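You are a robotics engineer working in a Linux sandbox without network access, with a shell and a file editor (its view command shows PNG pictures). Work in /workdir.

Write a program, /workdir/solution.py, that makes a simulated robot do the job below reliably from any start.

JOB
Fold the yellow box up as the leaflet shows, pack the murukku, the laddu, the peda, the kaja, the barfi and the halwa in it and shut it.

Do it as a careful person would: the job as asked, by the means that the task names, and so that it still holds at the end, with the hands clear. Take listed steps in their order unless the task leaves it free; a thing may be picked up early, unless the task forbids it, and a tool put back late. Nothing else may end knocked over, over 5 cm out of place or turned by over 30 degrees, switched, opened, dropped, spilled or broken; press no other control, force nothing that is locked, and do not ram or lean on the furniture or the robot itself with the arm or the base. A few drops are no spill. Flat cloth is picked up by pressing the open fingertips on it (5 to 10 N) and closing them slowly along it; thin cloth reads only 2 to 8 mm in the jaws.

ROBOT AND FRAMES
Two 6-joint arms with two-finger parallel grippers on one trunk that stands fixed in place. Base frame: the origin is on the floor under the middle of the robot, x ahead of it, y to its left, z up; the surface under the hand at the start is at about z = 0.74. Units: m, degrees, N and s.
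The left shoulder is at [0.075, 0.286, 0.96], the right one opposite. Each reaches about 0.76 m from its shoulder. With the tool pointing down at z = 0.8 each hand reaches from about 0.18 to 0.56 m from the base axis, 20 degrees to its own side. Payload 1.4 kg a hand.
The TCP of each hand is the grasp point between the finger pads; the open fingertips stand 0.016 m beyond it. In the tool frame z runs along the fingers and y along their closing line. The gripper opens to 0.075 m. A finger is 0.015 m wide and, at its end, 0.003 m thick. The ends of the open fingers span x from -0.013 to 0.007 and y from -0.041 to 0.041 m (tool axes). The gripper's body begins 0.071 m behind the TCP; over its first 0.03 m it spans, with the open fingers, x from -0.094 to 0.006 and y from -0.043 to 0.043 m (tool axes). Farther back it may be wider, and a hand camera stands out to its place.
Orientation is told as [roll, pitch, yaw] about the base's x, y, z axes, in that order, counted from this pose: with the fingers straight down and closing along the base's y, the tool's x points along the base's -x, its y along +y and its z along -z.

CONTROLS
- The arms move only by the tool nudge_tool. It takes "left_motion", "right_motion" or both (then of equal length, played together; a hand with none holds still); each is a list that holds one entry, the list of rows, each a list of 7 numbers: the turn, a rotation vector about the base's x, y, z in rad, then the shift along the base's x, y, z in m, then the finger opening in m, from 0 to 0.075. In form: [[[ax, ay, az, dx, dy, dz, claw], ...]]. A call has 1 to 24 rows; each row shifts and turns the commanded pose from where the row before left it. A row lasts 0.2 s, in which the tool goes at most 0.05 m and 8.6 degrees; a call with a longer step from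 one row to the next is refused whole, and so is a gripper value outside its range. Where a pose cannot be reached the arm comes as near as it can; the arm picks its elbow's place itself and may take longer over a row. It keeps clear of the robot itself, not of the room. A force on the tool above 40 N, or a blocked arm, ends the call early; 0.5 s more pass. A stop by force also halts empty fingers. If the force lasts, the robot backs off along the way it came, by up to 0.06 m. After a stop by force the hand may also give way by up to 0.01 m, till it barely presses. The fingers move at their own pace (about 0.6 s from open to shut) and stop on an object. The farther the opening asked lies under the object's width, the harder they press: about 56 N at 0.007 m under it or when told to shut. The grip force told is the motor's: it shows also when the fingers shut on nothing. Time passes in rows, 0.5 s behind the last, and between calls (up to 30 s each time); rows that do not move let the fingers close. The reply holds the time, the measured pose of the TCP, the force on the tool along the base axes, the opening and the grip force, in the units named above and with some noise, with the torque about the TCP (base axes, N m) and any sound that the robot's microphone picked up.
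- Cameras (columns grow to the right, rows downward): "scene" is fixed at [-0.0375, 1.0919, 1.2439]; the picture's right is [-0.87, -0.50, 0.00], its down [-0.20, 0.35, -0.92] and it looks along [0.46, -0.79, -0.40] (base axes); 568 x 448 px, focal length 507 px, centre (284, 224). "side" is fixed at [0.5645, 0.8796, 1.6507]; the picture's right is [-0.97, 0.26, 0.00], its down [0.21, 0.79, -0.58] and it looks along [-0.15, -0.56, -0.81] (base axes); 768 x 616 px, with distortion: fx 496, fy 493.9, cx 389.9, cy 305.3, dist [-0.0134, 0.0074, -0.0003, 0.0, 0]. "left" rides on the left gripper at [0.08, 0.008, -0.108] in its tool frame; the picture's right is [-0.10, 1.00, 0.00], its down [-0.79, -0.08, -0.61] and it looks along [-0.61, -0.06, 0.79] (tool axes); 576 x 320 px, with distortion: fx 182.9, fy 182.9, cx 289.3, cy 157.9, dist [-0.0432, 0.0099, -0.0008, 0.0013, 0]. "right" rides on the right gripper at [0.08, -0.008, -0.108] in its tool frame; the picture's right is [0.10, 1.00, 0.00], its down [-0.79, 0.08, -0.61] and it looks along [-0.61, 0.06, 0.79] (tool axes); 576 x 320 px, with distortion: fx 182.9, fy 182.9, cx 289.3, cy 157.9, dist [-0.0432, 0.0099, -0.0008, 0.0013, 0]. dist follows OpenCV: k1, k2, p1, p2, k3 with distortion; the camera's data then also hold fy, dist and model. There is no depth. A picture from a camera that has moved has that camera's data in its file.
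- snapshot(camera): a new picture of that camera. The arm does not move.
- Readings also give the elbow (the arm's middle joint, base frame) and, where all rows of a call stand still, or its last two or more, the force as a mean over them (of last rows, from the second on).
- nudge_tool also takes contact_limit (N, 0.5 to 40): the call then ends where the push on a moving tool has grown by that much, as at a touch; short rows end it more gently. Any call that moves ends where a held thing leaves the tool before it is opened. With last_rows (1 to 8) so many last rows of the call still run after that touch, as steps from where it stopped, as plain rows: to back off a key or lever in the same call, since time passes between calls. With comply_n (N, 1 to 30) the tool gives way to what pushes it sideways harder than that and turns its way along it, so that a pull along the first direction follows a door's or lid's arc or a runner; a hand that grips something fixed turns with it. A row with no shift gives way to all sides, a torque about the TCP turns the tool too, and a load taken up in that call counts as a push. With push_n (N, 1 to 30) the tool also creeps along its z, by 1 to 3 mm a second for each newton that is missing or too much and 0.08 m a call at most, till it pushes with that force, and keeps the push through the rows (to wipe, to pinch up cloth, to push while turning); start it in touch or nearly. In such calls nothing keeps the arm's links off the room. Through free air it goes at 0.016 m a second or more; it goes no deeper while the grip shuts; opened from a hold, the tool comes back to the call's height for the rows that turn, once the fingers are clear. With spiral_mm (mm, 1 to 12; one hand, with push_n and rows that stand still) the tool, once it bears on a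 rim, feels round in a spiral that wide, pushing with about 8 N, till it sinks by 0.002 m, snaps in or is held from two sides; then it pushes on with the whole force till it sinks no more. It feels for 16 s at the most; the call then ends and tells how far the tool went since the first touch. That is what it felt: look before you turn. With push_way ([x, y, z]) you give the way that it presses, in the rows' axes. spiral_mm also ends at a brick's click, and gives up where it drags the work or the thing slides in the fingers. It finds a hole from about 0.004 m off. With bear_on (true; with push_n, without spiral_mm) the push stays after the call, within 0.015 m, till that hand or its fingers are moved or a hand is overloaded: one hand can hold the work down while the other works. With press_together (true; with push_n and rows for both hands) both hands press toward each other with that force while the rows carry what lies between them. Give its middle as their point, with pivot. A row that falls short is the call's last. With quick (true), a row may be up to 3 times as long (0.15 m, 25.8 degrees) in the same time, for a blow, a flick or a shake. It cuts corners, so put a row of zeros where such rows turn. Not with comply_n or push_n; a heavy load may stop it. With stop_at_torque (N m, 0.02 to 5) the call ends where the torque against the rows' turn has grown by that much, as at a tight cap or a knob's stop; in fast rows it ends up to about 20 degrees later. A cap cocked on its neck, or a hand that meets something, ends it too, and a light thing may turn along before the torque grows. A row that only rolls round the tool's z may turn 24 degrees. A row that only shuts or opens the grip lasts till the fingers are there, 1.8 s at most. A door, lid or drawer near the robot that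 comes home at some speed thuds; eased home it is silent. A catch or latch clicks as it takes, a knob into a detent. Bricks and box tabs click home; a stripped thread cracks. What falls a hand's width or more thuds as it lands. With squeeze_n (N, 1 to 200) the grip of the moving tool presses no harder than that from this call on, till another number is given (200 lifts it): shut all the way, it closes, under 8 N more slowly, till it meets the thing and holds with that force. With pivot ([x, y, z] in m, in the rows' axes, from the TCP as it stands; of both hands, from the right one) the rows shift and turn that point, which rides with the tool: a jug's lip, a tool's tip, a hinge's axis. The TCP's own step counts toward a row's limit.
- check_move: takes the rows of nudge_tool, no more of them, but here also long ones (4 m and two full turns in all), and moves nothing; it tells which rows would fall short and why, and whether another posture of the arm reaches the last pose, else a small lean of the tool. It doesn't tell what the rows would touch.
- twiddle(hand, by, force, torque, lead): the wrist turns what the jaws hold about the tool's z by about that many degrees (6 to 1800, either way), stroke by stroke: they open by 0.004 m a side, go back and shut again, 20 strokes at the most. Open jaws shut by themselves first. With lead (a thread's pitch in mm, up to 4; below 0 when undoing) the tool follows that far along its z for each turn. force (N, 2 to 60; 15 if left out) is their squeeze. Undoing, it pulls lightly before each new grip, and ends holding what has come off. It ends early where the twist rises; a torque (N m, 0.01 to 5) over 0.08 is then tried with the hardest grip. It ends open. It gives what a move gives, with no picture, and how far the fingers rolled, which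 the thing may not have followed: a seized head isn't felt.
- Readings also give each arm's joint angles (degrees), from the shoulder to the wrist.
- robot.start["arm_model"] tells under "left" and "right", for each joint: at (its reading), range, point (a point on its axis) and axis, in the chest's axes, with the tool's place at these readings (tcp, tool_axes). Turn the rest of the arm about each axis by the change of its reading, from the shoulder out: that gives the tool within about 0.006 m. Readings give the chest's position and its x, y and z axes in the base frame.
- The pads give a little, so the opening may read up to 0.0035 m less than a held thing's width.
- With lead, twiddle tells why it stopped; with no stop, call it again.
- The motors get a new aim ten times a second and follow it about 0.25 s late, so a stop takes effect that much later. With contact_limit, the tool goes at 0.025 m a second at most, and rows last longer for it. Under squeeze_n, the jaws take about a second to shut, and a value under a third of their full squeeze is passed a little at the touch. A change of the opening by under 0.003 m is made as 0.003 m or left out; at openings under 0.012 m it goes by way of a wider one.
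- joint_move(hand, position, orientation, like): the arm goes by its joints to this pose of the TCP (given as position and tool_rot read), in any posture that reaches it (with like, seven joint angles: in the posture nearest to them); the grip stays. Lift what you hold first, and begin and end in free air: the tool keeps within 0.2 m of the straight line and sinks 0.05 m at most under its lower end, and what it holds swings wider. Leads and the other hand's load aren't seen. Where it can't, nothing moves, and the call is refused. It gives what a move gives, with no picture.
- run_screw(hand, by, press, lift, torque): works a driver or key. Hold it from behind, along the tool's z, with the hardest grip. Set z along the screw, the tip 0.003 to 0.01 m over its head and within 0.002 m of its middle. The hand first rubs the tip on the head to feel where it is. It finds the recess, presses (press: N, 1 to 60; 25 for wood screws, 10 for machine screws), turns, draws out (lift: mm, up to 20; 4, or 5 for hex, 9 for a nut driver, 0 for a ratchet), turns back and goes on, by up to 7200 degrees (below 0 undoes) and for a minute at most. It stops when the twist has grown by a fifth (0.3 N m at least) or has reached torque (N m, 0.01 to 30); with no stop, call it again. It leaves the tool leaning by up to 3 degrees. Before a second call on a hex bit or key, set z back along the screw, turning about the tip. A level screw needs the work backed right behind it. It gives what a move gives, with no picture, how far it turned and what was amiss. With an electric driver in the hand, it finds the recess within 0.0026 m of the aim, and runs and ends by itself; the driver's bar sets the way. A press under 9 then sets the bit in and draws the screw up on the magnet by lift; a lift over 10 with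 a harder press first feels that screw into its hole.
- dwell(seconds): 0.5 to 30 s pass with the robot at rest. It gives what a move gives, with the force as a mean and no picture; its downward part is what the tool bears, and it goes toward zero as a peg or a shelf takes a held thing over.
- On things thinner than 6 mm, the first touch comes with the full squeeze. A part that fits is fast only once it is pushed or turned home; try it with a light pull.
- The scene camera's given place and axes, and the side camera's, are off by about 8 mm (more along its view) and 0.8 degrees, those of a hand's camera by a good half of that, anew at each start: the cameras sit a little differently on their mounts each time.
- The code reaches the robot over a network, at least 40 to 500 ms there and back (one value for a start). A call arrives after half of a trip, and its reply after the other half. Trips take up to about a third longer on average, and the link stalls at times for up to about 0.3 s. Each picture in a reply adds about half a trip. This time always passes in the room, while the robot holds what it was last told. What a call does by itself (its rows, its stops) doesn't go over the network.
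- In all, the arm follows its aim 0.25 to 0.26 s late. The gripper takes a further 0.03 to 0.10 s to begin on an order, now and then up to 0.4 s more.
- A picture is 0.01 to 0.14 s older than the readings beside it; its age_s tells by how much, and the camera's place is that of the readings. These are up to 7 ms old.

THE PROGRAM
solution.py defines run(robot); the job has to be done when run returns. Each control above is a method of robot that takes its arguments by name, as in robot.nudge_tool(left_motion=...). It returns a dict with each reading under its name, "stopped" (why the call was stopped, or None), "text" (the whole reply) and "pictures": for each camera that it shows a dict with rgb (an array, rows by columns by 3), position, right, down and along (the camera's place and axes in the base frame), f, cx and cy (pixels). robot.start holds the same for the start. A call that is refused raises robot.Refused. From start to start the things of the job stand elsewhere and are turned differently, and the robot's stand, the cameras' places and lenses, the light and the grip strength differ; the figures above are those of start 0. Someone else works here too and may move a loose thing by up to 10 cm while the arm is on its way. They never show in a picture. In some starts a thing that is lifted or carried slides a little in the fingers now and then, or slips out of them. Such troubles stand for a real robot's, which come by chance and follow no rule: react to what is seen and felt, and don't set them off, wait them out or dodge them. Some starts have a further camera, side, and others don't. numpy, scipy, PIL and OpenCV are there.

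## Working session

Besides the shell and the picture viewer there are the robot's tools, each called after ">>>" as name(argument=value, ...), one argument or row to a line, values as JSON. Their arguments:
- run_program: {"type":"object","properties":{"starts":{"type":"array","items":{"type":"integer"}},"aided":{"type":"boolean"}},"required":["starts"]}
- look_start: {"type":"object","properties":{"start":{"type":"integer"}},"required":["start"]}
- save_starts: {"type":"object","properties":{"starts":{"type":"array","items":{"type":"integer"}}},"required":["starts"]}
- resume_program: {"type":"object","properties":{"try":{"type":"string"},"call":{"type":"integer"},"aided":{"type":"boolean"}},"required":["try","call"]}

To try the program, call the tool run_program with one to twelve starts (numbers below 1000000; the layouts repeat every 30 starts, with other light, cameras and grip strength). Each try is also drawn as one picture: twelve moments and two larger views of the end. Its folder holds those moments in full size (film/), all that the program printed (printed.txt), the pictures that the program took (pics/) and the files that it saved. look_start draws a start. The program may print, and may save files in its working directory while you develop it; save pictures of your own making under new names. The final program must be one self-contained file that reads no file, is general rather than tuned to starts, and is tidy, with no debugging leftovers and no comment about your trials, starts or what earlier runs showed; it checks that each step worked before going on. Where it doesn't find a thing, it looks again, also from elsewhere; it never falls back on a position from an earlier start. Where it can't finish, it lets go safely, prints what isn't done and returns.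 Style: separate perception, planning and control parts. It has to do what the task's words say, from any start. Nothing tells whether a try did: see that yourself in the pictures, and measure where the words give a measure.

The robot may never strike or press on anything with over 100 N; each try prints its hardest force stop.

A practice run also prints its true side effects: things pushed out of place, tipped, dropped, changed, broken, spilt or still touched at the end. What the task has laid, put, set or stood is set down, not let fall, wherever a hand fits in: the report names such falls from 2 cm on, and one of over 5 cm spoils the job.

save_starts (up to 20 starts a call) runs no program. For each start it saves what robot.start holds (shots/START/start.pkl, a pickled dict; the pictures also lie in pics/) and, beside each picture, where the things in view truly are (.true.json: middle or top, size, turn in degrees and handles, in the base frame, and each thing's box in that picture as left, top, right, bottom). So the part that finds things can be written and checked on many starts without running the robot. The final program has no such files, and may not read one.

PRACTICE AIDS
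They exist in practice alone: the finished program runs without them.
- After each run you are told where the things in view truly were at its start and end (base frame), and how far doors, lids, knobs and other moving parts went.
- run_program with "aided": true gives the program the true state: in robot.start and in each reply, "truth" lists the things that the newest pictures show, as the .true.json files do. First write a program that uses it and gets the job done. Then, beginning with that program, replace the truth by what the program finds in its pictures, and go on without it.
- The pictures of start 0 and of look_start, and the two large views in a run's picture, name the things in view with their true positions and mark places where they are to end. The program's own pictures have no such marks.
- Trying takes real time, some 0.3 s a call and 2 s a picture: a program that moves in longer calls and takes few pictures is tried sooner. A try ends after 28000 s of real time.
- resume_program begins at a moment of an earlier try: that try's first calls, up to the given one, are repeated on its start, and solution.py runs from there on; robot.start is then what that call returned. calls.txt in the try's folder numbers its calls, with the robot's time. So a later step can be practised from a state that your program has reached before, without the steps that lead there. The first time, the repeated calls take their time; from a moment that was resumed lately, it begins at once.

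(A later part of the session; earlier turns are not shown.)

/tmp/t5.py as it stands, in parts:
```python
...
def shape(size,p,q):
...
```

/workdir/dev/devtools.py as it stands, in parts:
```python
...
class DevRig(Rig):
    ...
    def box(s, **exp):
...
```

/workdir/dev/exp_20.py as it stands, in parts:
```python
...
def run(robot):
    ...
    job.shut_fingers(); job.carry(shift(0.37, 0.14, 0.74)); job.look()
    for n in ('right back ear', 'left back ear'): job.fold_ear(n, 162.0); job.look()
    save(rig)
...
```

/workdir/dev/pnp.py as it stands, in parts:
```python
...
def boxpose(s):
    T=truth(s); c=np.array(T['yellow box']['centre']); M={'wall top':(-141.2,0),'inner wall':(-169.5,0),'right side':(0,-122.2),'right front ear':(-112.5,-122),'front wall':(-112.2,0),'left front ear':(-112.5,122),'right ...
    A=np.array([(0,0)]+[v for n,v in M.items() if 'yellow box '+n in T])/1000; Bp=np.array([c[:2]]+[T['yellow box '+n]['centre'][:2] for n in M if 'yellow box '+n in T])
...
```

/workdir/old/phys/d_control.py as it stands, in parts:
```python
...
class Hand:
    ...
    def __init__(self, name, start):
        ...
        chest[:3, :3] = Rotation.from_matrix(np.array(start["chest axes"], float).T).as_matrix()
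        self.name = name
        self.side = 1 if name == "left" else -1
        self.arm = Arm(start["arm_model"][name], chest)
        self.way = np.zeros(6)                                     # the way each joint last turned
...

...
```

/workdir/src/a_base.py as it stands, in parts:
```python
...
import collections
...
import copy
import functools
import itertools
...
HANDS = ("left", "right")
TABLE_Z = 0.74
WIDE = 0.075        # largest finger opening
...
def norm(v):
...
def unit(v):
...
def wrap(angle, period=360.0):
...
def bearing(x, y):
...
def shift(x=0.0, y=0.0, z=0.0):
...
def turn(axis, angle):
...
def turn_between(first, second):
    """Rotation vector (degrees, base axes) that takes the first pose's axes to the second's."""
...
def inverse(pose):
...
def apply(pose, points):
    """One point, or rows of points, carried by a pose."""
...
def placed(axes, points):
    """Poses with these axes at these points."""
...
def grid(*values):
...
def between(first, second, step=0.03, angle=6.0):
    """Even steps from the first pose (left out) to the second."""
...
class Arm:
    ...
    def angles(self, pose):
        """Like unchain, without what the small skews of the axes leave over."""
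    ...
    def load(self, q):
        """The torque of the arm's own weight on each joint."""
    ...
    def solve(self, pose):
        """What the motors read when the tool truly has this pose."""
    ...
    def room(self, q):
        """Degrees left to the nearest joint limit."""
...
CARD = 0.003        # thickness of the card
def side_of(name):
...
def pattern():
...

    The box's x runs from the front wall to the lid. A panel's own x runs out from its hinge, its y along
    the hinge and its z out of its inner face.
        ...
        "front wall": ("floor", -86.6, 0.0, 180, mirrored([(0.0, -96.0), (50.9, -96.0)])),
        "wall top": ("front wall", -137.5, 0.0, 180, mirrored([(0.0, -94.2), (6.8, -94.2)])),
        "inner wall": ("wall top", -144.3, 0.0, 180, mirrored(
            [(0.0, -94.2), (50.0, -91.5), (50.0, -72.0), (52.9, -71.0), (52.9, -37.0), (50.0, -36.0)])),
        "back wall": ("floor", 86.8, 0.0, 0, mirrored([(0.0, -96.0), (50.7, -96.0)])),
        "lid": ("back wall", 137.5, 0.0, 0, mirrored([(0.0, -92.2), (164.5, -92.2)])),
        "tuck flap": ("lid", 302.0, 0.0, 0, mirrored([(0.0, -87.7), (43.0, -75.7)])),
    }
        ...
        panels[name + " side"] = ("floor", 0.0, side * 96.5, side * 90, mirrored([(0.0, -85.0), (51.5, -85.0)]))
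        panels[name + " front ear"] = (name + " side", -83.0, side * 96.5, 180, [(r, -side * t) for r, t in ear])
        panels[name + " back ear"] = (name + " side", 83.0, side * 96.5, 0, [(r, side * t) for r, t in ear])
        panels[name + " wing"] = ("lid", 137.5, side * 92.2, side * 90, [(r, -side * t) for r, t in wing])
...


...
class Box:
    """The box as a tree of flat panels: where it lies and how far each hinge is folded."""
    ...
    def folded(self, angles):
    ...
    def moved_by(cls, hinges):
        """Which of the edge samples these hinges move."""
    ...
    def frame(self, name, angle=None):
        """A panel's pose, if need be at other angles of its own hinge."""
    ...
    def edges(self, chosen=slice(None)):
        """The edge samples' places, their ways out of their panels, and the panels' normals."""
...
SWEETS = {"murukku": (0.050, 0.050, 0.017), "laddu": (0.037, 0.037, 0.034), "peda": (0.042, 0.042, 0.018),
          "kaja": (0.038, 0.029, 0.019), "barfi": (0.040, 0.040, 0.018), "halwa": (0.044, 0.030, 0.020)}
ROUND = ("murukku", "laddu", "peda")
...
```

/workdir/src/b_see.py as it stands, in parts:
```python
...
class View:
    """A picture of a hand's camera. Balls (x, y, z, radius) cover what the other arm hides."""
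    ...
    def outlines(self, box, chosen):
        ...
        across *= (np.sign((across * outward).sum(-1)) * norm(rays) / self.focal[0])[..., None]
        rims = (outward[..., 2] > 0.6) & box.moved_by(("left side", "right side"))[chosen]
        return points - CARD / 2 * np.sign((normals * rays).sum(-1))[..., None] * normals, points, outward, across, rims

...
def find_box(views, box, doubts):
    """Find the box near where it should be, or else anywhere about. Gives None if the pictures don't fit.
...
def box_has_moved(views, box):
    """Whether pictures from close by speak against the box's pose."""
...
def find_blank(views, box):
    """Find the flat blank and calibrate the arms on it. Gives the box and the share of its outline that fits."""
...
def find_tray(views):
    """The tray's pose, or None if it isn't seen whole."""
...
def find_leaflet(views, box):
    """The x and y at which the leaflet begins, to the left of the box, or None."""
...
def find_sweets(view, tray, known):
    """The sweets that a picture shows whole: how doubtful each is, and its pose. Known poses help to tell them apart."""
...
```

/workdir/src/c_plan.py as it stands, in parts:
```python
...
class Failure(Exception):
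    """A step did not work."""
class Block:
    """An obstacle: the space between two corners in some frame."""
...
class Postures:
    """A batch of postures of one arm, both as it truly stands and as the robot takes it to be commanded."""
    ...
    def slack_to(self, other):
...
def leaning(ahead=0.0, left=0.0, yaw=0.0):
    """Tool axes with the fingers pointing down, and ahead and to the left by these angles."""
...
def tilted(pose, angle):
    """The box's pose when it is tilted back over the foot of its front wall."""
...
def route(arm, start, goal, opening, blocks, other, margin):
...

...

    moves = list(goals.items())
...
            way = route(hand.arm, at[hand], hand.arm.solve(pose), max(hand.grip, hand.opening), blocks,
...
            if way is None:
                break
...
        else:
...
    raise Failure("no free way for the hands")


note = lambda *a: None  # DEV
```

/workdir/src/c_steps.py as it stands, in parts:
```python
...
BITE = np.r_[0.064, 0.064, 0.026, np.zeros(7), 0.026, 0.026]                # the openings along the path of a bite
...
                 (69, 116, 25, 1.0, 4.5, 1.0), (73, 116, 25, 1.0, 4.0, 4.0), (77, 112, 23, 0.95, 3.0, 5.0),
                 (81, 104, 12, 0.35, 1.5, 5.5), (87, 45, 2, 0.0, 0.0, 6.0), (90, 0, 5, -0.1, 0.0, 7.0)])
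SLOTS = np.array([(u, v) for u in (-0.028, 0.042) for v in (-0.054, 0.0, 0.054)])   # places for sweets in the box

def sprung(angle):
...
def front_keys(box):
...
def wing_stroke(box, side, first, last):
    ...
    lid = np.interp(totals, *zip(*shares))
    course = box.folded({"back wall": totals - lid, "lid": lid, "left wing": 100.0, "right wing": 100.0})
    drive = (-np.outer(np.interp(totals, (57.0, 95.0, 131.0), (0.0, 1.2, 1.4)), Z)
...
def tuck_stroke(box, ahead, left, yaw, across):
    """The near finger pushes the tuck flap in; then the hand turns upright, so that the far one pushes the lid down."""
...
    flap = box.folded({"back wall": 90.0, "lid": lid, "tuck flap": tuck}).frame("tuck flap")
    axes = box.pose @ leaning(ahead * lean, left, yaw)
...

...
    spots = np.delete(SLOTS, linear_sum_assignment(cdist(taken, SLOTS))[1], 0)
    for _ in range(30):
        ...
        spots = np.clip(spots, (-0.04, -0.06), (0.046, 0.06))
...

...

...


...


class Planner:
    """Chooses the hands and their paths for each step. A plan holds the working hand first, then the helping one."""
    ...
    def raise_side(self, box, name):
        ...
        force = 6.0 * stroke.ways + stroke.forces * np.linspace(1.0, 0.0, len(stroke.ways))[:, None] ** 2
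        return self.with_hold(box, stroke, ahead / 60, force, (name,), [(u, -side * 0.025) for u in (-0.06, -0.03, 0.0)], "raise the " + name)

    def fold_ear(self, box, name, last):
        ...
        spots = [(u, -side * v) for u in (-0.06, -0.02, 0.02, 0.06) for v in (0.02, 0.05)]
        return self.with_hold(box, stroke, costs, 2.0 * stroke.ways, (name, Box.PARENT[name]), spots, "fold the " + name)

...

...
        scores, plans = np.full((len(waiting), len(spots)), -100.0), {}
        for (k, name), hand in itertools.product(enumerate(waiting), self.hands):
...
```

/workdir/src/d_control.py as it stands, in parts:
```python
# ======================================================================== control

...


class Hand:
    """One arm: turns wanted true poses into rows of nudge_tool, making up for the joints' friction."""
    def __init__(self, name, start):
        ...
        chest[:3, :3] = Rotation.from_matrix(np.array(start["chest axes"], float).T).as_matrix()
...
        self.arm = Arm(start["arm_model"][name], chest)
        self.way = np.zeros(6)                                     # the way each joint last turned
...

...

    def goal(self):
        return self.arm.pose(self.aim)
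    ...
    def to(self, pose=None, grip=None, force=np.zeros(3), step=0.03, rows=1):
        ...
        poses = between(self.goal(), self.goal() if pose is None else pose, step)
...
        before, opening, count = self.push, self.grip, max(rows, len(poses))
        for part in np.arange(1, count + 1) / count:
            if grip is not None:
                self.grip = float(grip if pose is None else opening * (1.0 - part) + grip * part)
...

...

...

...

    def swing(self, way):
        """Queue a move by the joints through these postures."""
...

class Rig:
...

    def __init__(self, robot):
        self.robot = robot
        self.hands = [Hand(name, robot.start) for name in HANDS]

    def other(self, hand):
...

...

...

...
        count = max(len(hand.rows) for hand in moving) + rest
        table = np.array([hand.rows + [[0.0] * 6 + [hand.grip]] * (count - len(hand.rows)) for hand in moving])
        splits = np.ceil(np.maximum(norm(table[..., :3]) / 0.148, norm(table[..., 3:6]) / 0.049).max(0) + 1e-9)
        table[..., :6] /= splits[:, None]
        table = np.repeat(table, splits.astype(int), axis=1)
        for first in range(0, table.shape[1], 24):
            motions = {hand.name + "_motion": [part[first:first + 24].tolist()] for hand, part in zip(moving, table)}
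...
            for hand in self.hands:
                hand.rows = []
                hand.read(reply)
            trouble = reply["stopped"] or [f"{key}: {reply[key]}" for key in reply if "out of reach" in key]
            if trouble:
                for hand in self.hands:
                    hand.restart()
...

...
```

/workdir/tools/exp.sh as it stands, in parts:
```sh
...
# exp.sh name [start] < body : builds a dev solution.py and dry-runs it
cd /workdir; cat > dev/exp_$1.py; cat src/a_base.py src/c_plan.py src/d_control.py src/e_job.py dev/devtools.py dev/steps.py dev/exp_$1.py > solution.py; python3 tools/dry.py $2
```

```bash
cd /workdir && python3 - <<'E'
s=open('src/d_control.py').read()
s=s.replace('''# ======================================================================== control

''','''# ======================================================================== control

FIRM, GENTLE = 45.0, 3.5    # N with which the jaws squeeze card and sweets


''')
s=s.replace('''        self.name = name
        self.side = 1 if name == "left" else -1
''','''        self.name, self.side = name, side_of(name)
''')
s=s.replace('''        path = np.vstack([self.aim, self.aim if pose is None else self.arm.solve(poses)])
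        if self.arm.room(path[1:]).min() < 0.5:
            raise Failure(f"out of reach {self.name} {path[self.arm.room(path).argmin()].round()}")
''','''        path = np.vstack([self.aim, self.aim if pose is None else self.arm.solve(poses)]).clip(*self.arm.limits.T)
''')
s=s.replace('''    def swing(self, way):''','''    def rise(self, height):
        return self.to(shift(z=height) @ self.goal(), step=0.015)

    def back_off(self):
        return self.to(self.goal() @ shift(z=-0.06), step=0.015)

    def parked(self):
        return shift(0.29, 0.38 * self.side, 0.95) @ leaning(15.0, 0.0, 20.0 * self.side)

    def swing(self, way):''')
s=s[:s.index('class Rig:')]+'''class Rig:
    """The robot: both hands and their cameras."""

    def __init__(self, robot):
        self.robot = robot
        self.hands = [Hand(name, robot.start) for name in HANDS]

    def other(self, hand):
        return self.hands[hand is self.hands[0]]

    def view(self, hand, reply=None):
        picture = (reply or self.robot.snapshot(camera=hand.name))["pictures"][hand.name]
        return View(picture, hand.arm, hand.way, hand.opening, self.other(hand).postures().true)

    def views(self, reply=None):
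        return [self.view(hand, reply) for hand in self.hands]

    def play(self, rest=1, squeeze=FIRM):
        """Run the queued rows of one or both hands together, followed by some rows at rest. Gives what was heard."""
        moving, heard = [hand for hand in self.hands if hand.rows], ""
        count = max(len(hand.rows) for hand in moving) + rest
        table = np.array([hand.rows + [[0.0] * 6 + [hand.grip]] * (count - len(hand.rows)) for hand in moving])
        splits = np.ceil(np.maximum(norm(table[..., :3]) / 0.148, norm(table[..., 3:6]) / 0.049).max(0) + 1e-9)
        table[..., :6] /= splits[:, None]
        table = np.repeat(table, splits.astype(int), axis=1)
        for first in range(0, table.shape[1], 24):
            motions = {hand.name + "_motion": [part[first:first + 24].tolist()] for hand, part in zip(moving, table)}
            reply = self.robot.nudge_tool(**motions, squeeze_n=squeeze)
            heard += str(reply.get("heard") or "")
            for hand in self.hands:
                hand.rows = []
                hand.read(reply)
            trouble = reply["stopped"] or [f"{key}: {reply[key]}" for key in reply if "out of reach" in key]
            if trouble:
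                for hand in self.hands:
                    hand.restart()
                raise Failure(f"the move was stopped: {trouble}")
        return heard

    def bring(self, goals, blocks, squeeze=FIRM):
        """Take the hands through free air to their poses."""
        for ways in plan_moves(self.hands, goals, blocks):
            for hand, way in ways.items():
                hand.swing(way).to(rows=1 if abs(hand.grip - hand.opening) < 0.005 else max(1, 5 - len(hand.rows)))
            self.play(0, squeeze)
            for hand in ways:
                hand.learn_drag()

    def retreat(self):
        """Stop pushing, let go and draw the hands back from the work."""
        for _ in range(3):
            for hand in self.hands:
                hand.to(hand.pose(), rows=2)
                if hand.opening > 0.001:
                    hand.to(grip=min(hand.opening + 0.02, WIDE), rows=3)
                if hand.tip()[2] < TABLE_Z + 0.2:
                    hand.back_off()
            with contextlib.suppress(Failure):
                self.play()
                return


def follow(rig, hand, stroke, push, most, step):
    """Push a flap along a stroke, feeling out the force that it takes. Gives the index that was reached."""
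    points = stroke.poses[:, :3, 3]
    along = np.r_[0.0, np.cumsum(norm(np.diff(points, axis=0)))]
    reached, stalls = 0, 0
    for _ in range(int(3 * along[-1] / step) + 6):
        if along[reached] > along[-1] - 0.003 or stalls > 1:
            break
        aim = min(np.searchsorted(along, along[reached] + step), len(points) - 1)
        hand.to(stroke.poses[aim], stroke.grips[aim], stroke.forces[aim] + push * stroke.ways[aim], rows=3)
        rig.tag = f'{aim}/{len(points) - 1} t{push:.1f}'  # DEV
        rig.play()
        off = norm(points - hand.tip())
        if off.min() > 0.025:
            break
        stalls = stalls + (push >= most) if along[off.argmin()] < along[reached] + 0.002 else 0
        reached = off.argmin()
        push = np.clip(push + 130.0 * (along[aim] - along[reached]), 0.0, most)
    return reached


def bent_to(box, name, hand):
    """The angle of a flap on whose outer face the shut fingers press."""
    corners = apply(inverse(box.frame(name, 0.0)) @ hand.pose(), [(x, y, 0.0) for x in (-0.006, 0.006) for y in (-0.004, 0.004)])
    return (bearing(corners[:, 0], corners[:, 2]) + np.degrees(CARD / 2 / norm(corners[:, ::2]))).max()


def hold_down(rig, helper, pose):
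    helper.to(shift(z=0.012) @ pose, rows=3).to(shift(z=-0.003) @ pose, rows=4).to(rows=1)
    helper.to(force=-3.0 * Z, rows=2).to(force=-HOLD * Z, rows=4)
    rig.play()


def let_go(rig, helper):
    helper.to(force=-5.0 * Z, rows=2).to(rows=2).rise(0.06)
    rig.play()


def slide(rig, box, target, plan):
    moves = between(box.pose, target, 0.008, 2.0) @ inverse(box.pose)
    for hand, (first, _) in plan.items():
        hand.to(shift(z=0.012) @ first, rows=3).to(first, rows=3).to(force=-7.0 * Z, rows=3)
    rig.play()
    for (hand, (first, last)), move in itertools.product(plan.items(), moves):
        hand.to(move @ first, force=2.6 * unit((last - first)[:3, 3]) - 7.0 * Z)
    rig.play()
    for hand in plan:
        hand.to(force=-7.0 * Z, rows=3).to(rows=2).rise(0.07)
    rig.play()


def carry(rig, box, target, plan):
    """Squeeze the sides upright between both hands and move the box along the table."""
    for hand, (aside, touch, _, _) in plan.items():
        squeeze = 3.5 * unit((touch - aside)[:3, 3])
        hand.to(aside, step=0.015).to(touch, rows=4).to(force=squeeze, rows=3)
        for move in between(box.pose, target, 0.012, 3.0) @ inverse(box.pose):
            hand.to(move @ touch, force=squeeze)
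    rig.play()
    for hand, (_, _, touch, aside) in plan.items():
        hand.to(touch, rows=3).to(aside, rows=3).rise(0.05)
    rig.play()


def raise_side(rig, box, name, plan):
    """Ratchet a side up by its edge, then crease it so far over that it springs back to upright."""
    (worker, path), (helper, (hold,)) = plan.items()
    out, first = box.frame(name, 0.0)[:3, 0], max(0.0, box.angles[name] - 2.0)
    hold_down(rig, helper, hold)
    for _ in range(5):
        last = 24.0 + 3.0 * first if first < 17.0 else 152.0
        poses, ways, forces, _ = stroke = side_stroke(box, name, path[0], first, last)
        down = -5.0 * Z * (first < 5.0)
        worker.to(shift(*(0.008 * out)) @ poses[0], step=0.008).to(force=down, rows=2)
        worker.to(poses[0], force=forces[0] / 4 + down, rows=2).to(force=forces[0] + down, rows=3)
        helper.to(force=forces[0] * [-0.5, -0.5, 0.0] - HOLD * Z, rows=len(worker.rows))
        rig.play()
        reached = follow(rig, worker, stroke, *((6.0, 9.0, 0.011) if last < 90.0 else (5.0, 7.0, 0.014)))
        if first + reached > 90.0:
            for push in np.arange(9.0, 20.0, 2.0):
                if bent_to(box, name, worker) < (147.5 if first < 70.0 else 151.0):
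                    worker.to(poses[-1], force=push * ways[-1], rows=2)
                    rig.tag = f'{bent_to(box, name, worker):.0f} crease {push:.1f}'  # DEV
                    rig.play()
            for k in np.linspace(reached, max(0, int(70 - first)), 5).astype(int):
                worker.to(poses[k])
            worker.to(shift(*(0.016 * out)) @ worker.goal())
        else:
            worker.to(placed(poses[0], [*(poses[0, :2, 3] + 0.016 * out[:2]), max(poses[reached, 2, 3], worker.tip()[2])]), rows=5)
        helper.to(force=-HOLD * Z, rows=4)
        rig.play()
        if not first + 3.0 < sprung(first + reached) < 70.0:
            break
        first = sprung(first + reached)
    worker.rise(0.04)
    let_go(rig, helper)


def fold_ear(rig, box, name, last, plan):
    (worker, path), (helper, (hold,)) = plan.items()
    hold_down(rig, helper, hold)
    worker.to(path[0], step=0.012)
    reached = follow(rig, worker, ear_stroke(box, name, path[0], last), 1.5, 4.0, 0.022)
    for k in np.linspace(reached, max(0, reached - 20), 5).astype(int):
        worker.to(path[k])
    worker.rise(0.065)
    rig.play()
    let_go(rig, helper)


def tip_over(rig, plan):
    (hand, path), = plan.items()
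    hand.to(path[0], step=0.012).to(rows=1).to(grip=0.0, rows=5).to(force=-6.0 * Z, rows=2)
    for pose in path[1:]:
        hand.to(pose, force=-6.0 * Z, rows=2)
    rig.play(squeeze=25.0)
    for pose in path[-2::-1]:
        hand.to(pose, force=-4.0 * Z)
    hand.to(rows=3).to(grip=0.034, rows=3).back_off()
    rig.play(squeeze=25.0)


def roll_front(rig, box, plan):
    """Raise the front wall by its free edge, roll that over the ears and pinch it home. Tells whether it clicked."""
    (worker, path), (helper, (hold,)) = plan.items()
    depth = min(0.108 * np.sin(np.radians(box.angles["front wall"])), 0.016)
    poses, _, forces, grips = stroke = front_stroke(box, path[0], front_keys(box), depth)
    aside = shift(*(-0.012 * box.pose[:3, 0])) @ poses[0]
    hold_down(rig, helper, hold)
    worker.to(aside, grips[0], step=0.01).to(rows=1).to(poses[0], force=forces[0] / 2, rows=2).to(force=forces[0], rows=3)
    helper.to(force=forces[0] * [-0.4, -0.4, 0.0] - HOLD * Z, rows=len(worker.rows))
    rig.play()
    reached = follow(rig, worker, stroke, 2.0, 4.5, 0.015)
    latched = reached > len(poses) - 25 and pinch_home(rig, box, worker)
    if latched:
        worker.to(grip=0.04, rows=3).rise(0.07)
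    else:
        for k in range(reached, -1, -15):
            worker.to(poses[k], grips[k])
        worker.to(aside).rise(0.04)
    helper.to(force=-HOLD * Z, rows=4)
    rig.play()
    let_go(rig, helper)
    return latched


def pinch_home(rig, box, hand):
    """Squeeze the two walls together and rock them, which lifts the tabs over the floor into their slots."""
    upright = inverse(box.pose) @ hand.goal()

    def at(u, lean):
        return box.pose @ placed(turn(-Y, lean) @ upright, [u, upright[1, 3], 0.011])

    hand.to(at(-0.077, 0.0), 0.03, -4.0 * Z, rows=4).to(force=-4.0 * Z, rows=2).to(at(-0.081, 0.0), 0.0, -2.0 * Z, rows=5)
    heard = rig.play(3, 16.0)
    for ahead, squeeze in ((8.0, 50.0), (14.0, 60.0), (14.0, 60.0)):
        for u, lean, force in ((-0.081, ahead, 30.0), (-0.083, 0.0, squeeze), (-0.083, -0.8 * ahead, squeeze)):
            hand.to(at(u, lean), rows=5)
            heard += rig.play(2, force)
        if heard.count("click") > 1:
            break
    hand.to(at(-0.083, 0.0), rows=2).to(grip=0.016, rows=3)
    return heard.count("click") > 1


def lift_lid(rig, box, plan, blocks):
    """Draw the box to its pose, tilt it, put a finger under a wing and swing the lid up with the back wall."""
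    (worker, path), (helper, (pinch, flat, raised)) = plan.items()
    helper.to(pinch, step=0.012).to(rows=1).to(grip=0.0, rows=6).to(flat, step=0.015).to(raised, rows=5)
    rig.play()
    rig.bring({worker: path[0]}, blocks)
    worker.to(path[1], step=0.012)
    rig.play()
    helper.to(tilted(box.pose, -3.0) @ inverse(box.pose) @ flat, force=-3.0 * Z, rows=6)
    rig.play()
    stroke = lid_stroke(box, path[1], worker.side, np.arange(23.0, 133.5))
    for k in range(follow(rig, worker, stroke, 2.5, 4.0, 0.045), 10, -8):
        worker.to(stroke.poses[k])
    worker.back_off()
    rig.play()
    helper.to(flat, rows=4).to(grip=0.04, rows=3).back_off()
    rig.play()


def bite(rig, plan):
    for part in (range(1, 2), range(2, 4), range(4, 8), range(8, 12)):
        for (hand, path), k in itertools.product(plan.items(), part):
            hand.to(path[k], BITE[k], rows=4)
        rig.play(2, 35.0)


def crease_tuck(rig, plan):
    (worker, path), (helper, (_, pinch)) = plan.items()
    helper.to(pinch, step=0.012).to(rows=1).to(grip=0.0, rows=6)
    rig.play()
    bite(rig, {worker: path})
    helper.to(grip=0.04, rows=3).back_off()
    rig.play()


def pick(rig, hand, path):
    above, near, take = path
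    hand.to(near).to(take, step=0.008).to(rows=1).to(grip=0.0, rows=2)
    rig.play(squeeze=GENTLE)
    hand.to(above, step=0.015)
    rig.play(squeeze=GENTLE)


def put(rig, hand, path):
    above, near, place = path
    hand.to(near, step=0.018).to(shift(z=-0.001) @ place, step=0.008)
    rig.play(squeeze=GENTLE)
    hand.to(grip=min(hand.opening + 0.012, WIDE), rows=2).to(above, step=0.015)
    rig.play(squeeze=GENTLE)


def lower_lid(rig, box, plan):
    """Squeeze the wings in between two fingertips and swing the lid down until they stick inside the sides."""
    strokes, squeeze = {hand: wing_stroke(box, hand.side, 0.0, 0.0)[0] for hand in plan}, 5.5
    for part in ([0, 1], [2], [3], [3], [4, 5, 6, 7], [8, 9, 10], [11, 12, 13], [14, 15], [16, 17, 18]):
        for (hand, path), k in itertools.product(plan.items(), part):
            hand.to(path[k], force=strokes[hand].forces[k] + squeeze * strokes[hand].ways[k], rows=3)
        rig.tag = f'{part[-1]} s{squeeze:.1f}'  # DEV
        rig.play()
        if part[-1] > 2:
            short = sum(strokes[hand].ways[-1] @ (path[part[-1], :3, 3] - hand.tip()) for hand, path in plan.items())
            squeeze = np.clip(squeeze + 120.0 * short, 3.0, 9.0)
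    for hand, path in plan.items():
        hand.to(rows=4).to(shift(*(-0.025 * strokes[hand].ways[-1])) @ path[-1], rows=3).rise(0.05)
    rig.play()


def tuck_in(rig, box, plan):
    (worker, path), (helper, (behind, stop)) = plan.items()
    helper.to(behind, step=0.015).to(stop, rows=3)
    rig.play()
    for pose, (*_, push, press) in zip(path[1:], TUCK[1:]):
        worker.to(pose, force=push * box.pose[:3, 0] - press * Z, rows=3)
        helper.to(force=-0.8 * push * box.pose[:3, 0], rows=3)
        rig.play()
    for press in (10.0, HOLD):
        worker.to(force=-press * Z, rows=3)
        helper.to(force=-0.2 * press * box.pose[:3, 0], rows=3)
        rig.play()
    helper.to(rows=2).to(behind, rows=2).rise(0.06)
    worker.to(force=-HOLD * Z, rows=3).to(rows=3).rise(0.06)
    rig.play()


'''
open('src/d_control.py','w').write(s)

s=open('src/c_plan.py').read()
s=s.replace('''note = lambda''','''def plan_moves(hands, goals, blocks):
    """Stages of free ways that take hands to their goals: together, one after the other, or with one making way first."""
    def swept(hand, way):
        corners = np.vstack([hand.aim, way])
        return Postures(hand.arm, np.linspace(corners[:-1], corners[1:], 6).reshape(-1, 6), WIDE)

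    moves = list(goals.items())
    orders = [moves, moves[::-1]]
    orders += [[(hand, hand.parked())] + order for order in orders for hand in hands if hand is not order[0][0] and not hand.holding()]
    for margin, order in itertools.product((0.015, 0.0), orders):
        at, stages = {hand: hand.aim for hand in hands}, []
        for hand, pose in order:
            other = hands[hand is hands[0]]
            way = route(hand.arm, at[hand], hand.arm.solve(pose), max(hand.grip, hand.opening), blocks,
                        Postures(other.arm, at[other], other.opening), margin)
            if way is None:
                break
            at[hand] = way[-1]
            stages.append((hand, way))
        else:
            together = len(stages) == 2 and swept(*stages[0]).slack_to(swept(*stages[1])).min() > 0.015
            return [dict(stages)] if together else [dict([stage]) for stage in stages]
    raise Failure("no free way for the hands")


note = lambda''')
open('src/c_plan.py','w').write(s)
s=open('src/d_control.py').read()
s=s.replace('''    def goal(self):''','''    def holding(self):
        return self.grip == 0.0 and self.opening > 0.002

    def goal(self):''')
open('src/d_control.py','w').write(s)
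s=open('src/a_base.py').read()
s=s.replace('import copy\n','import contextlib\nimport copy\n')
open('src/a_base.py','w').write(s)

s=open('src/c_steps.py').read()
a=s.index('    rest = min(box.angles["tuck flap"], 80.0)'); b=s.index('    flap = box.folded({"back wall": 90.0, "lid": lid')
s=s[:a]+'    lid, tuck, reach, lean, push, press = TUCK.T\n'+s[b:]
s=s.replace('''SLOTS = np.array''','''# The tuck flap's way in: the angles of lid and flap, mm from the flap's hinge, the share of the lean, N ahead and N down.
TUCK = np.array([(48, 49, 25, 1.0, 0.0, 0.0), (58, 54, 25, 1.0, 0.0, 0.0), (67, 64, 25, 1.0, 0.0, 1.0), (68, 90, 25, 1.0, 2.5, 1.0),
                 (69, 116, 25, 1.0, 4.5, 1.0), (73, 116, 25, 1.0, 4.0, 4.0), (77, 112, 23, 0.95, 3.0, 5.0),
                 (81, 104, 12, 0.35, 1.5, 5.5), (87, 45, 2, 0.0, 0.0, 6.0), (90, 0, 5, -0.1, 0.0, 7.0)])
SLOTS = np.array''')
s=s.replace('''    def pack(self, box, sweets, waiting):
        """Share the free spots out among the waiting sweets and give the plan for the first of them."""
        spots = free_spots(box, [pose[:3, 3] for name, pose in sweets.items() if name not in waiting])
''','''    def pack(self, box, loose, packed):
        """Share the free spots out among the loose sweets and give the plan for the first of them."""
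        waiting, sweets = [name for name in SWEETS if name in loose], loose | {name: box.pose @ pose for name, pose in packed.items()}
        spots = apply(box.pose, free_spots(packed))
''')
s=s.replace('''def free_spots(box, packed):
    """The places in the box that these points leave free, moved aside where one of them lies in the way."""
    taken = apply(inverse(box.pose), np.reshape(packed, (-1, 3)))[:, :2]
''','''def free_spots(packed):
    """The places in the box that the packed sweets leave free, moved aside where one of them lies in the way."""
    taken = np.reshape([pose[:2, 3] for pose in packed.values()], (-1, 2))
''')
s=s.replace("    return apply(box.pose, np.c_[spots, np.full(len(spots), CARD)])","    return np.c_[spots, np.full(len(spots), CARD)]")
open('src/c_steps.py','w').write(s)
E
cat > src/e_job.py <<'E'
# ======================================================================== the job

# Wishes for the left hand's view (the right one mirrors it): lean ahead, lean to the left, yaw and distance.
CALIBRATION = [(5, -10, -40, 0.3), (0, 0, -85, 0.24), (25, -25, -30, 0.26), (30, 0, 20, 0.3),
               (5, -25, 60, 0.25), (0, 0, 10, 0.34), (0, 15, -20, 0.22), (15, -5, -55, 0.21)]
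OUTLOOKS = [(10, -12, -45, 0.28), (0, -5, -20, 0.33), (10, -25, -75, 0.3)]
# The poses that the box should have before it's worked on differ in how far ahead it lies.
NEAREST, NEAR, MIDDLE, FAR = 0.34, 0.365, 0.42, 0.445


def spread(spans):
    """A doubt: all the ways in which some hinges may stand, each within its span of angles."""
    return dict(zip(spans, grid(*(np.arange(*span) for span in spans.values()))))


def about(box, names, span, step):
    return spread({name: (box.angles[name] - span, box.angles[name] + span + 1.0, step) for name in names})


class Job:
    """Takes the steps in their order, looks after each and repeats what did not work."""

    def __init__(self, rig):
        self.rig, self.planner = rig, Planner(rig.hands)
        self.box = self.tray = None
        self.doubts = []                    # how hinges may have changed since the last look
        self.loose, self.packed = {}, {}    # poses of sweets, in the base frame and in the box's
        self.latched = False
        self.wary = True

    def steps(self):
        """For each step: its name, what does it, and the least angles that show it done."""
        steps = [("raise the " + name, functools.partial(self.raise_side, name), {name: 81.0}) for name in ("right side", "left side")]
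        for end, least in (("front", 70.0), ("back", 83.0)):
            for name in (f"right {end} ear", f"left {end} ear"):
                steps.append(("fold the " + name, functools.partial(self.fold_ear, name), {name: least}))
        return steps + [
            ("roll the front wall over", self.close_front, {"front wall": 84.0, "inner wall": 85.0}),
            ("raise the back wall", self.lift_lid, {"back wall": 28.0, "lid": 9.0}),
            ("fold the wings", self.crease_wings, {"left wing": 42.0, "right wing": 42.0}),
            ("fold the tuck flap", self.crease_tuck, {"tuck flap": 50.0}),
            ("pack the sweets", self.pack, None),
            ("shut the lid", self.shut, {"back wall": 84.0, "lid": 86.0, "tuck flap": 84.0})]

    def reached(self, goal, slack=0.0):
        return all(self.box.angles[name] > least - slack for name, least in goal.items())

    def achieve(self, act, goal):
        if goal is None:
            return act()
        for slack in (0.0, 0.0, 1.0, 3.0, 4.0, 5.0, 5.0):
            if self.reached(goal, slack):
                return
            self.attempt(act)
            self.look()
        if not self.reached(goal, 5.0):
            raise Failure("it did not work, though tried again and again")

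    def attempt(self, act):
        try:
            act()
        except Failure as failure:
            print("Trying again:", failure)
            self.rig.retreat()
            return False
        return True

    # ---- looking

    def take_views(self, targets, wish):
        for hand in self.rig.hands:
            hand.grip = 0.0
        self.rig.bring(self.planner.views(self.box, targets, wish), self.planner.blocks(self.box))
        return self.rig.views()

    def survey(self):
        """Find the blank, the tray and the leaflet, and calibrate the arms."""
        views, self.box = self.rig.views(self.rig.robot.start), Box(shift(0.4, 0.1, TABLE_Z))
        for yaw in (10.0, -15.0, 30.0):
            for hand in self.rig.hands:
                hand.grip = 0.0
            self.rig.bring({hand: shift(0.32, 0.08 + 0.16 * hand.side, 0.96) @ leaning(5.0, 0.0, yaw) for hand in self.rig.hands}, [])
            views += self.rig.views()
            self.box = find_blank(views, self.box)[0]
            self.planner.furnish(leaflet=find_leaflet(views, self.box))
            views = []
            for wish in CALIBRATION:
                with contextlib.suppress(Failure):
                    views += self.take_views(apply(self.box.pose, [(0.0, 0.08, 0.0), (0.0, -0.1, 0.0)]), wish)
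            (self.box, share), self.tray = find_blank(views, self.box), find_tray(views)
            note('survey', len(views), round(share, 2), np.round(find_leaflet(views, self.box), 2).tolist())  # DEV
            if len(views) >= 10 and share > 0.85 and self.tray is not None:
                return self.planner.furnish(self.tray, find_leaflet(views, self.box))
            views = []
        raise Failure("the blank and the tray were not found")

    def look(self):
        """Find the box anew, with the angles of the hinges that are in doubt."""
        points = self.box.edges(Box.moved_by([name for doubt in self.doubts for name in doubt] or ["floor"]))[0]
        target = (self.box.pose[:3, 3] + points.mean(0)) / 2
        for *wish, distance in OUTLOOKS:
            with contextlib.suppress(Failure):
                views = self.take_views([target, target], (*wish, distance))
                found = find_box(views, self.box, self.doubts)
                found = self.judge(views, found)  # DEV
                if found:
                    tray = find_tray(views)
                    self.box, self.doubts, self.tray = found, [], self.tray if tray is None else tray
                    return self.planner.furnish(self.tray)
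        raise Failure("the box was not found")

    def look_for_sweets(self):
        """Find every sweet that isn't known to be in the box, and check on those that are."""
        found = {}
        middle = (self.box.pose + self.tray)[:3, 3] / 2
        for targets, wish in (([self.box.pose[:3, 3], self.tray[:3, 3]], (0, 0, 0, 0.27)),
                              ([self.box.pose[:3, 3], self.tray[:3, 3]], (10, 0, -30, 0.33)),
                              ([self.box.pose[:3, 3], middle], (0, -10, -60, 0.3)), ([middle, self.tray[:3, 3]], (10, 0, 20, 0.33))):
            with contextlib.suppress(Failure):
                for view in self.take_views(targets, wish):
                    for name, fit in find_sweets(view, self.tray, self.sweets()).items():
                        found[name] = min(fit, found.get(name, fit), key=lambda fit: fit[0])
            self.judge_sweets(found)  # DEV
            if all(name in found or name in self.packed for name in SWEETS):
                break
        self.loose = {}
        for name, (_, pose) in found.items():
            self.packed[name] = inverse(self.box.pose) @ pose
            if (np.abs(self.packed[name][:2, 3]) > (0.086, 0.096)).any():
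                self.loose[name] = pose
                del self.packed[name]

    def sweets(self):
        return self.loose | {name: self.box.pose @ pose for name, pose in self.packed.items()}

    def check_box(self, views):
        """Make sure that the box has not been moved, unless it has just been looked for because of that."""
        self.wary = not (self.wary and box_has_moved(views, self.box))
        self.judge_glance(views)  # DEV
        if not self.wary:
            raise Failure("the box is not where it was")

    # ---- getting ready

    def approach(self, goals, grips=(0.0, 0.0)):
        for hand, grip in zip(goals, grips):
            hand.grip = grip
        self.rig.bring({hand: hand.parked() for hand in self.rig.hands} | goals, self.planner.blocks(self.box))
        self.check_box([self.rig.view(hand) for hand in goals])

    def hover(self, plan, height=0.06):
        self.approach({hand: shift(z=height) @ path[0] for hand, path in plan.items()})

    def move_box(self, target):
        """Carry the box by its sides once the ears brace them; until then, slide it."""
        if min(self.box.angles[name] for name in Box.PANELS if "ear" in name) > 50.0:
            plan = self.planner.carry(self.box, target)
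            self.hover(plan, 0.04)
            self.doubts = [spread({name + " side": (76, 104, 3)}) for name in HANDS]
            carry(self.rig, self.box, target, plan)
        else:
            plan = self.planner.slide(self.box, target)
            self.hover(plan)
            slide(self.rig, self.box, target, plan)
        self.box = self.box.at(target)

    def station(self, x, planning, *details, reluctance=1.8):
        """Have the box lie about this far ahead, at a pose for which the step can be planned, and give that plan."""
        for moves in range(1, 5):
            pose, plan = first_plan(self.planner.places(self.box, x, reluctance * moves), lambda pose: planning(self.box.at(pose), *details))
            if pose is self.box.pose:
                return plan
            self.move_box(pose)
            self.look()
        raise Failure("the box does not come to lie where the hands have room")

    # ---- the steps

    def raise_side(self, name):
        plan = self.station(NEAR, self.planner.raise_side, name)
        self.hover(plan, 0.06 + 0.04 * (self.box.angles[name] > 30.0))
        ears = [name.replace("side", end) for end in ("front ear", "back ear")]
        box, self.box = self.box, self.box.folded({name: 87.0})
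        self.doubts = [spread({name: (0, 110, 3)})] + [spread({ear: (-44, 20, 4)}) for ear in ears]
        raise_side(self.rig, box, name, plan)

    def fold_ear(self, name):
        x, last = (MIDDLE, 145.0) if "front" in name else (NEAR, 162.0)
        last += 6.0 * (self.box.angles[name] > 60.0)
        plan = self.station(x, self.planner.fold_ear, name, last)
        self.hover(plan)
        box, self.box = self.box, self.box.folded({name: sprung(last)})
        self.doubts = [spread({Box.PARENT[name]: (66, 112, 3)}), spread({name: (-44, 130, 3)})]
        fold_ear(self.rig, box, name, last, plan)

    def close_front(self):
        if self.box.angles["front wall"] < 12.0:
            plan = self.station(FAR, self.planner.tip_over)
            self.approach({hand: path[0] @ shift(z=-0.06) for hand, path in plan.items()}, [0.034])
            self.box = self.box.folded({"front wall": 21.0})
            self.doubts = [spread({"front wall": (0, 50, 2)})] + [spread({name + " side": (70, 104, 3)}) for name in HANDS]
            tip_over(self.rig, plan)
            self.look()
        if not self.reached({"front wall": 12.0}):
            raise Failure("the front wall still lies flat")
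        if not self.reached({"left side": 85.0, "right side": 85.0}):
            self.move_box(self.box.pose)
            self.look()
        plan = self.station(FAR, self.planner.roll_front)
        self.hover(plan)
        self.doubts = [spread({"front wall": (0, 92, 5), "wall top": (0, 80, 18), "inner wall": (0, 60, 25)})]
        if roll_front(self.rig, self.box, plan):
            self.box = self.box.folded(dict.fromkeys(FRONT, 90.0))
            self.doubts = [spread({name + " back ear": (60, 110, 3)}) for name in HANDS]

    def lift_lid(self):
        for name in ("right back ear", "left back ear"):
            if not self.reached({name: 80.0}):
                self.fold_ear(name)
                self.look()
        target, plan = first_plan(self.planner.places(self.box, NEAR, 0.0), functools.partial(self.planner.lift_lid, self.box))
        _, helper = plan
        self.approach({helper: plan[helper][0] @ shift(z=-0.06)}, [0.04])
        box, self.box = self.box.at(target), self.box.at(target).folded({"back wall": 40.0, "lid": 17.0})
        self.doubts = [spread({"back wall": (0, 70, 3), "lid": (0, 40, 5)})]
        lift_lid(self.rig, box, plan, self.planner.blocks(box.at(tilted(target, 17.0))))

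    def crease_wings(self):
        plan = self.station(NEAREST, self.planner.crease_wings)
        self.approach({hand: path[0] for hand, path in plan.items()}, [BITE[0], BITE[0]])
        self.box = self.box.folded({"left wing": 56.0, "right wing": 56.0})
        self.doubts = [about(self.box, ("back wall", "lid"), 9, 3)] + [spread({name + " wing": (0, 100, 5)}) for name in HANDS]
        bite(self.rig, plan)

    def crease_tuck(self):
        plan = self.station(NEAREST, self.planner.crease_tuck, reluctance=3.0)
        self.approach({hand: path[0] for hand, path in plan.items()}, [BITE[0], 0.04])
        self.box = self.box.folded({"tuck flap": 65.0})
        self.doubts = [about(self.box, ("back wall", "lid"), 9, 3), spread({"tuck flap": (0, 110, 5)})]
        crease_tuck(self.rig, plan)

    def pack(self):
        self.look_for_sweets()
        for _ in range(3 * len(SWEETS)):
            if self.loose and not (self.attempt(self.pack_next) and self.loose):
                self.look()
                self.look_for_sweets()
        if len(self.packed) < len(SWEETS):
            raise Failure("not in the box: " + ", ".join(name for name in SWEETS if name not in self.packed))

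    def pack_next(self):
        rig, name = self.rig, next(name for name in SWEETS if name in self.loose)
        (hand, path), = self.station(NEAREST, self.planner.pack, self.loose, self.packed, reluctance=4.0).items()
        hand.grip = min(SWEETS[name][0] + 0.026, WIDE)
        rig.bring({rig.other(hand): rig.other(hand).parked(), hand: path[0]}, self.planner.blocks(self.box))
        found = find_sweets(rig.view(hand), self.tray, self.sweets())
        self.judge_sweets({n: found[n] for n in found if n == name})  # DEV
        take = correction(name, self.loose[name], found.get(name)) @ path[:3]
        pick(rig, hand, take)
        try:
            rig.bring({hand: path[3]}, self.planner.blocks(self.box) + [Block(self.box.pose, [-0.1, -0.11, 0.0], [0.1, 0.11, 0.056])], GENTLE)
            self.check_box([rig.view(hand)])
        except Failure:
            if hand.holding():
                rig.bring({hand: take[0]}, self.planner.blocks(self.box), GENTLE)
                put(rig, hand, take)
            raise
        if not hand.holding():
            raise Failure(f"the {name} is not in the fingers")
        put(rig, hand, path[3:])
        self.packed[name] = inverse(self.box.pose) @ path[5] @ inverse(path[2]) @ self.loose.pop(name)

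    def shut(self):
        lowered = {"back wall": 80.0, "lid": 55.0}
        wings = [spread({name + " wing": (50, 92, 5)}) for name in HANDS]
        if not self.reached(lowered):
            plan = self.station(NEAREST, self.planner.lower_lid, reluctance=3.0)
            self.hover(plan, 0.04)
            box, self.box = self.box, self.box.folded({"back wall": 89.0, "lid": 68.0, "left wing": 89.0, "right wing": 89.0})
            self.doubts = [spread({"back wall": (30, 92, 4), "lid": (12, 90, 5)})] + wings
            lower_lid(self.rig, box, plan)
            self.look()
        if self.reached(lowered):
            plan = self.station(NEAREST, self.planner.tuck_in, reluctance=4.0)
            (worker, path), (helper, stops) = plan.items()
            self.approach({worker: path[0], helper: shift(z=0.06) @ stops[0]}, [0.036, 0.0])
            self.box = self.box.folded({"lid": 90.0, "tuck flap": 90.0})
            self.doubts = [spread({"back wall": (89, 70, -3), "lid": (91, 40, -3)}), spread({"tuck flap": (90, 45, -10)})]
            tuck_in(self.rig, self.box, plan)


def run(robot):
    job = Job(Rig(robot))
    steps = [("find the things", job.survey, None)] + job.steps()
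    for number, (_, act, goal) in enumerate(steps):
        try:
            job.achieve(act, goal)
        except (Failure, robot.Refused) as failure:
            print(f"Not done: {', '.join(task for task, _, _ in steps[number:])} ({failure}).")
            job.rig.retreat()
            break
    else:
        print("The box is folded, packed and shut.")
    with contextlib.suppress(Failure):
        job.rig.bring({hand: hand.parked() for hand in job.rig.hands}, job.planner.blocks(job.box))
E
python3 - <<'E'
s=open('/workdir/src/c_steps.py').read()
s=s.replace('''class Planner:''','''def correction(name, planned, found):
    """The small move from a sweet's planned pose to where a close look has found it."""
    if found is not None:
        spin = 0.0 if name in ROUND else wrap(turn_between(planned, found[1])[2], 90.0 if name == "barfi" else 180.0)
        if norm((found[1] - planned)[:3, 3]) < 0.012 and abs(spin) < 25.0:
            return placed(turn(Z, spin / 2) @ planned, found[1][:3, 3]) @ inverse(planned)
    raise Failure(f"the {name} is not where it was")


def first_plan(poses, planning):
    """The first of these poses of the box for which a plan is found, and that plan."""
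    for pose in poses:
        with contextlib.suppress(Failure):
            return pose, planning(pose)
    raise Failure("the hands have no room, wherever the box lies")


class Planner:''')
open('/workdir/src/c_steps.py','w').write(s)
E
```

```text
(no output)
```

```bash
cd /workdir && ls runs/019*/ | head -30 | tr '\n' ' '; ls runs/019*/pics | head -14 | tr '\n' ' '; df -h . | tail -1; du -sh runs; python3 - <<'E'
import pickle,glob
c,p,q,now,T=pickle.load(open(sorted(glob.glob('/workdir/runs/048*/snap*.pkl'))[-1],'rb'))
print(c,list(now)); print(T['lid']); print(T['yellow box']); print(T['kaja'])
E
```

```text
calls.txt data.pkl film film.png log.txt pics printed.txt snap0006.pkl snap0039.pkl snap0064.pkl snap0078.pkl snap0091.pkl snap0103.pkl snap0115.pkl snap0120.pkl solution.py state115.pkl state120.pkl state64.pkl 000_left.json 000_left.png 000_right.json 000_right.png 000_scene.json 000_scene.png 000_side.json 000_side.png 008_side.json 008_side.png 051_side.json 051_side.png 083_side.json 083_side.png /dev/vda        252G  2.2G   79G   3% /
637M	runs
left ['inside', 'wall top', 'tuck flap', 'lid', 'back wall', 'inner wall', 'front wall', 'left back ear', 'left wing', 'right wing', 'left side', 'right side', 'pink tray']
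{'name': 'yellow box lid', 'centre': [0.335, 0.141, 0.796], 'moves': 'turns', 'axis': [0.01, -1.0, 0.0], 'pivot': [0.417, 0.142, 0.792], 'now': 90.5, 'shut_open': [90.0, 0.0]}
{'name': 'yellow box', 'centre': [0.328, 0.141, 0.741], 'size': [0.193, 0.173, 0.003], 'yaw': -89.0, 'tilt': 0, 'foot_top_z': [0.74, 0.743]}
{'name': 'kaja', 'centre': [0.368, 0.146, 0.752], 'size': [0.038, 0.029, 0.019], 'yaw': -48.0, 'tilt': 0, 'foot_top_z': [0.743, 0.762]}
```

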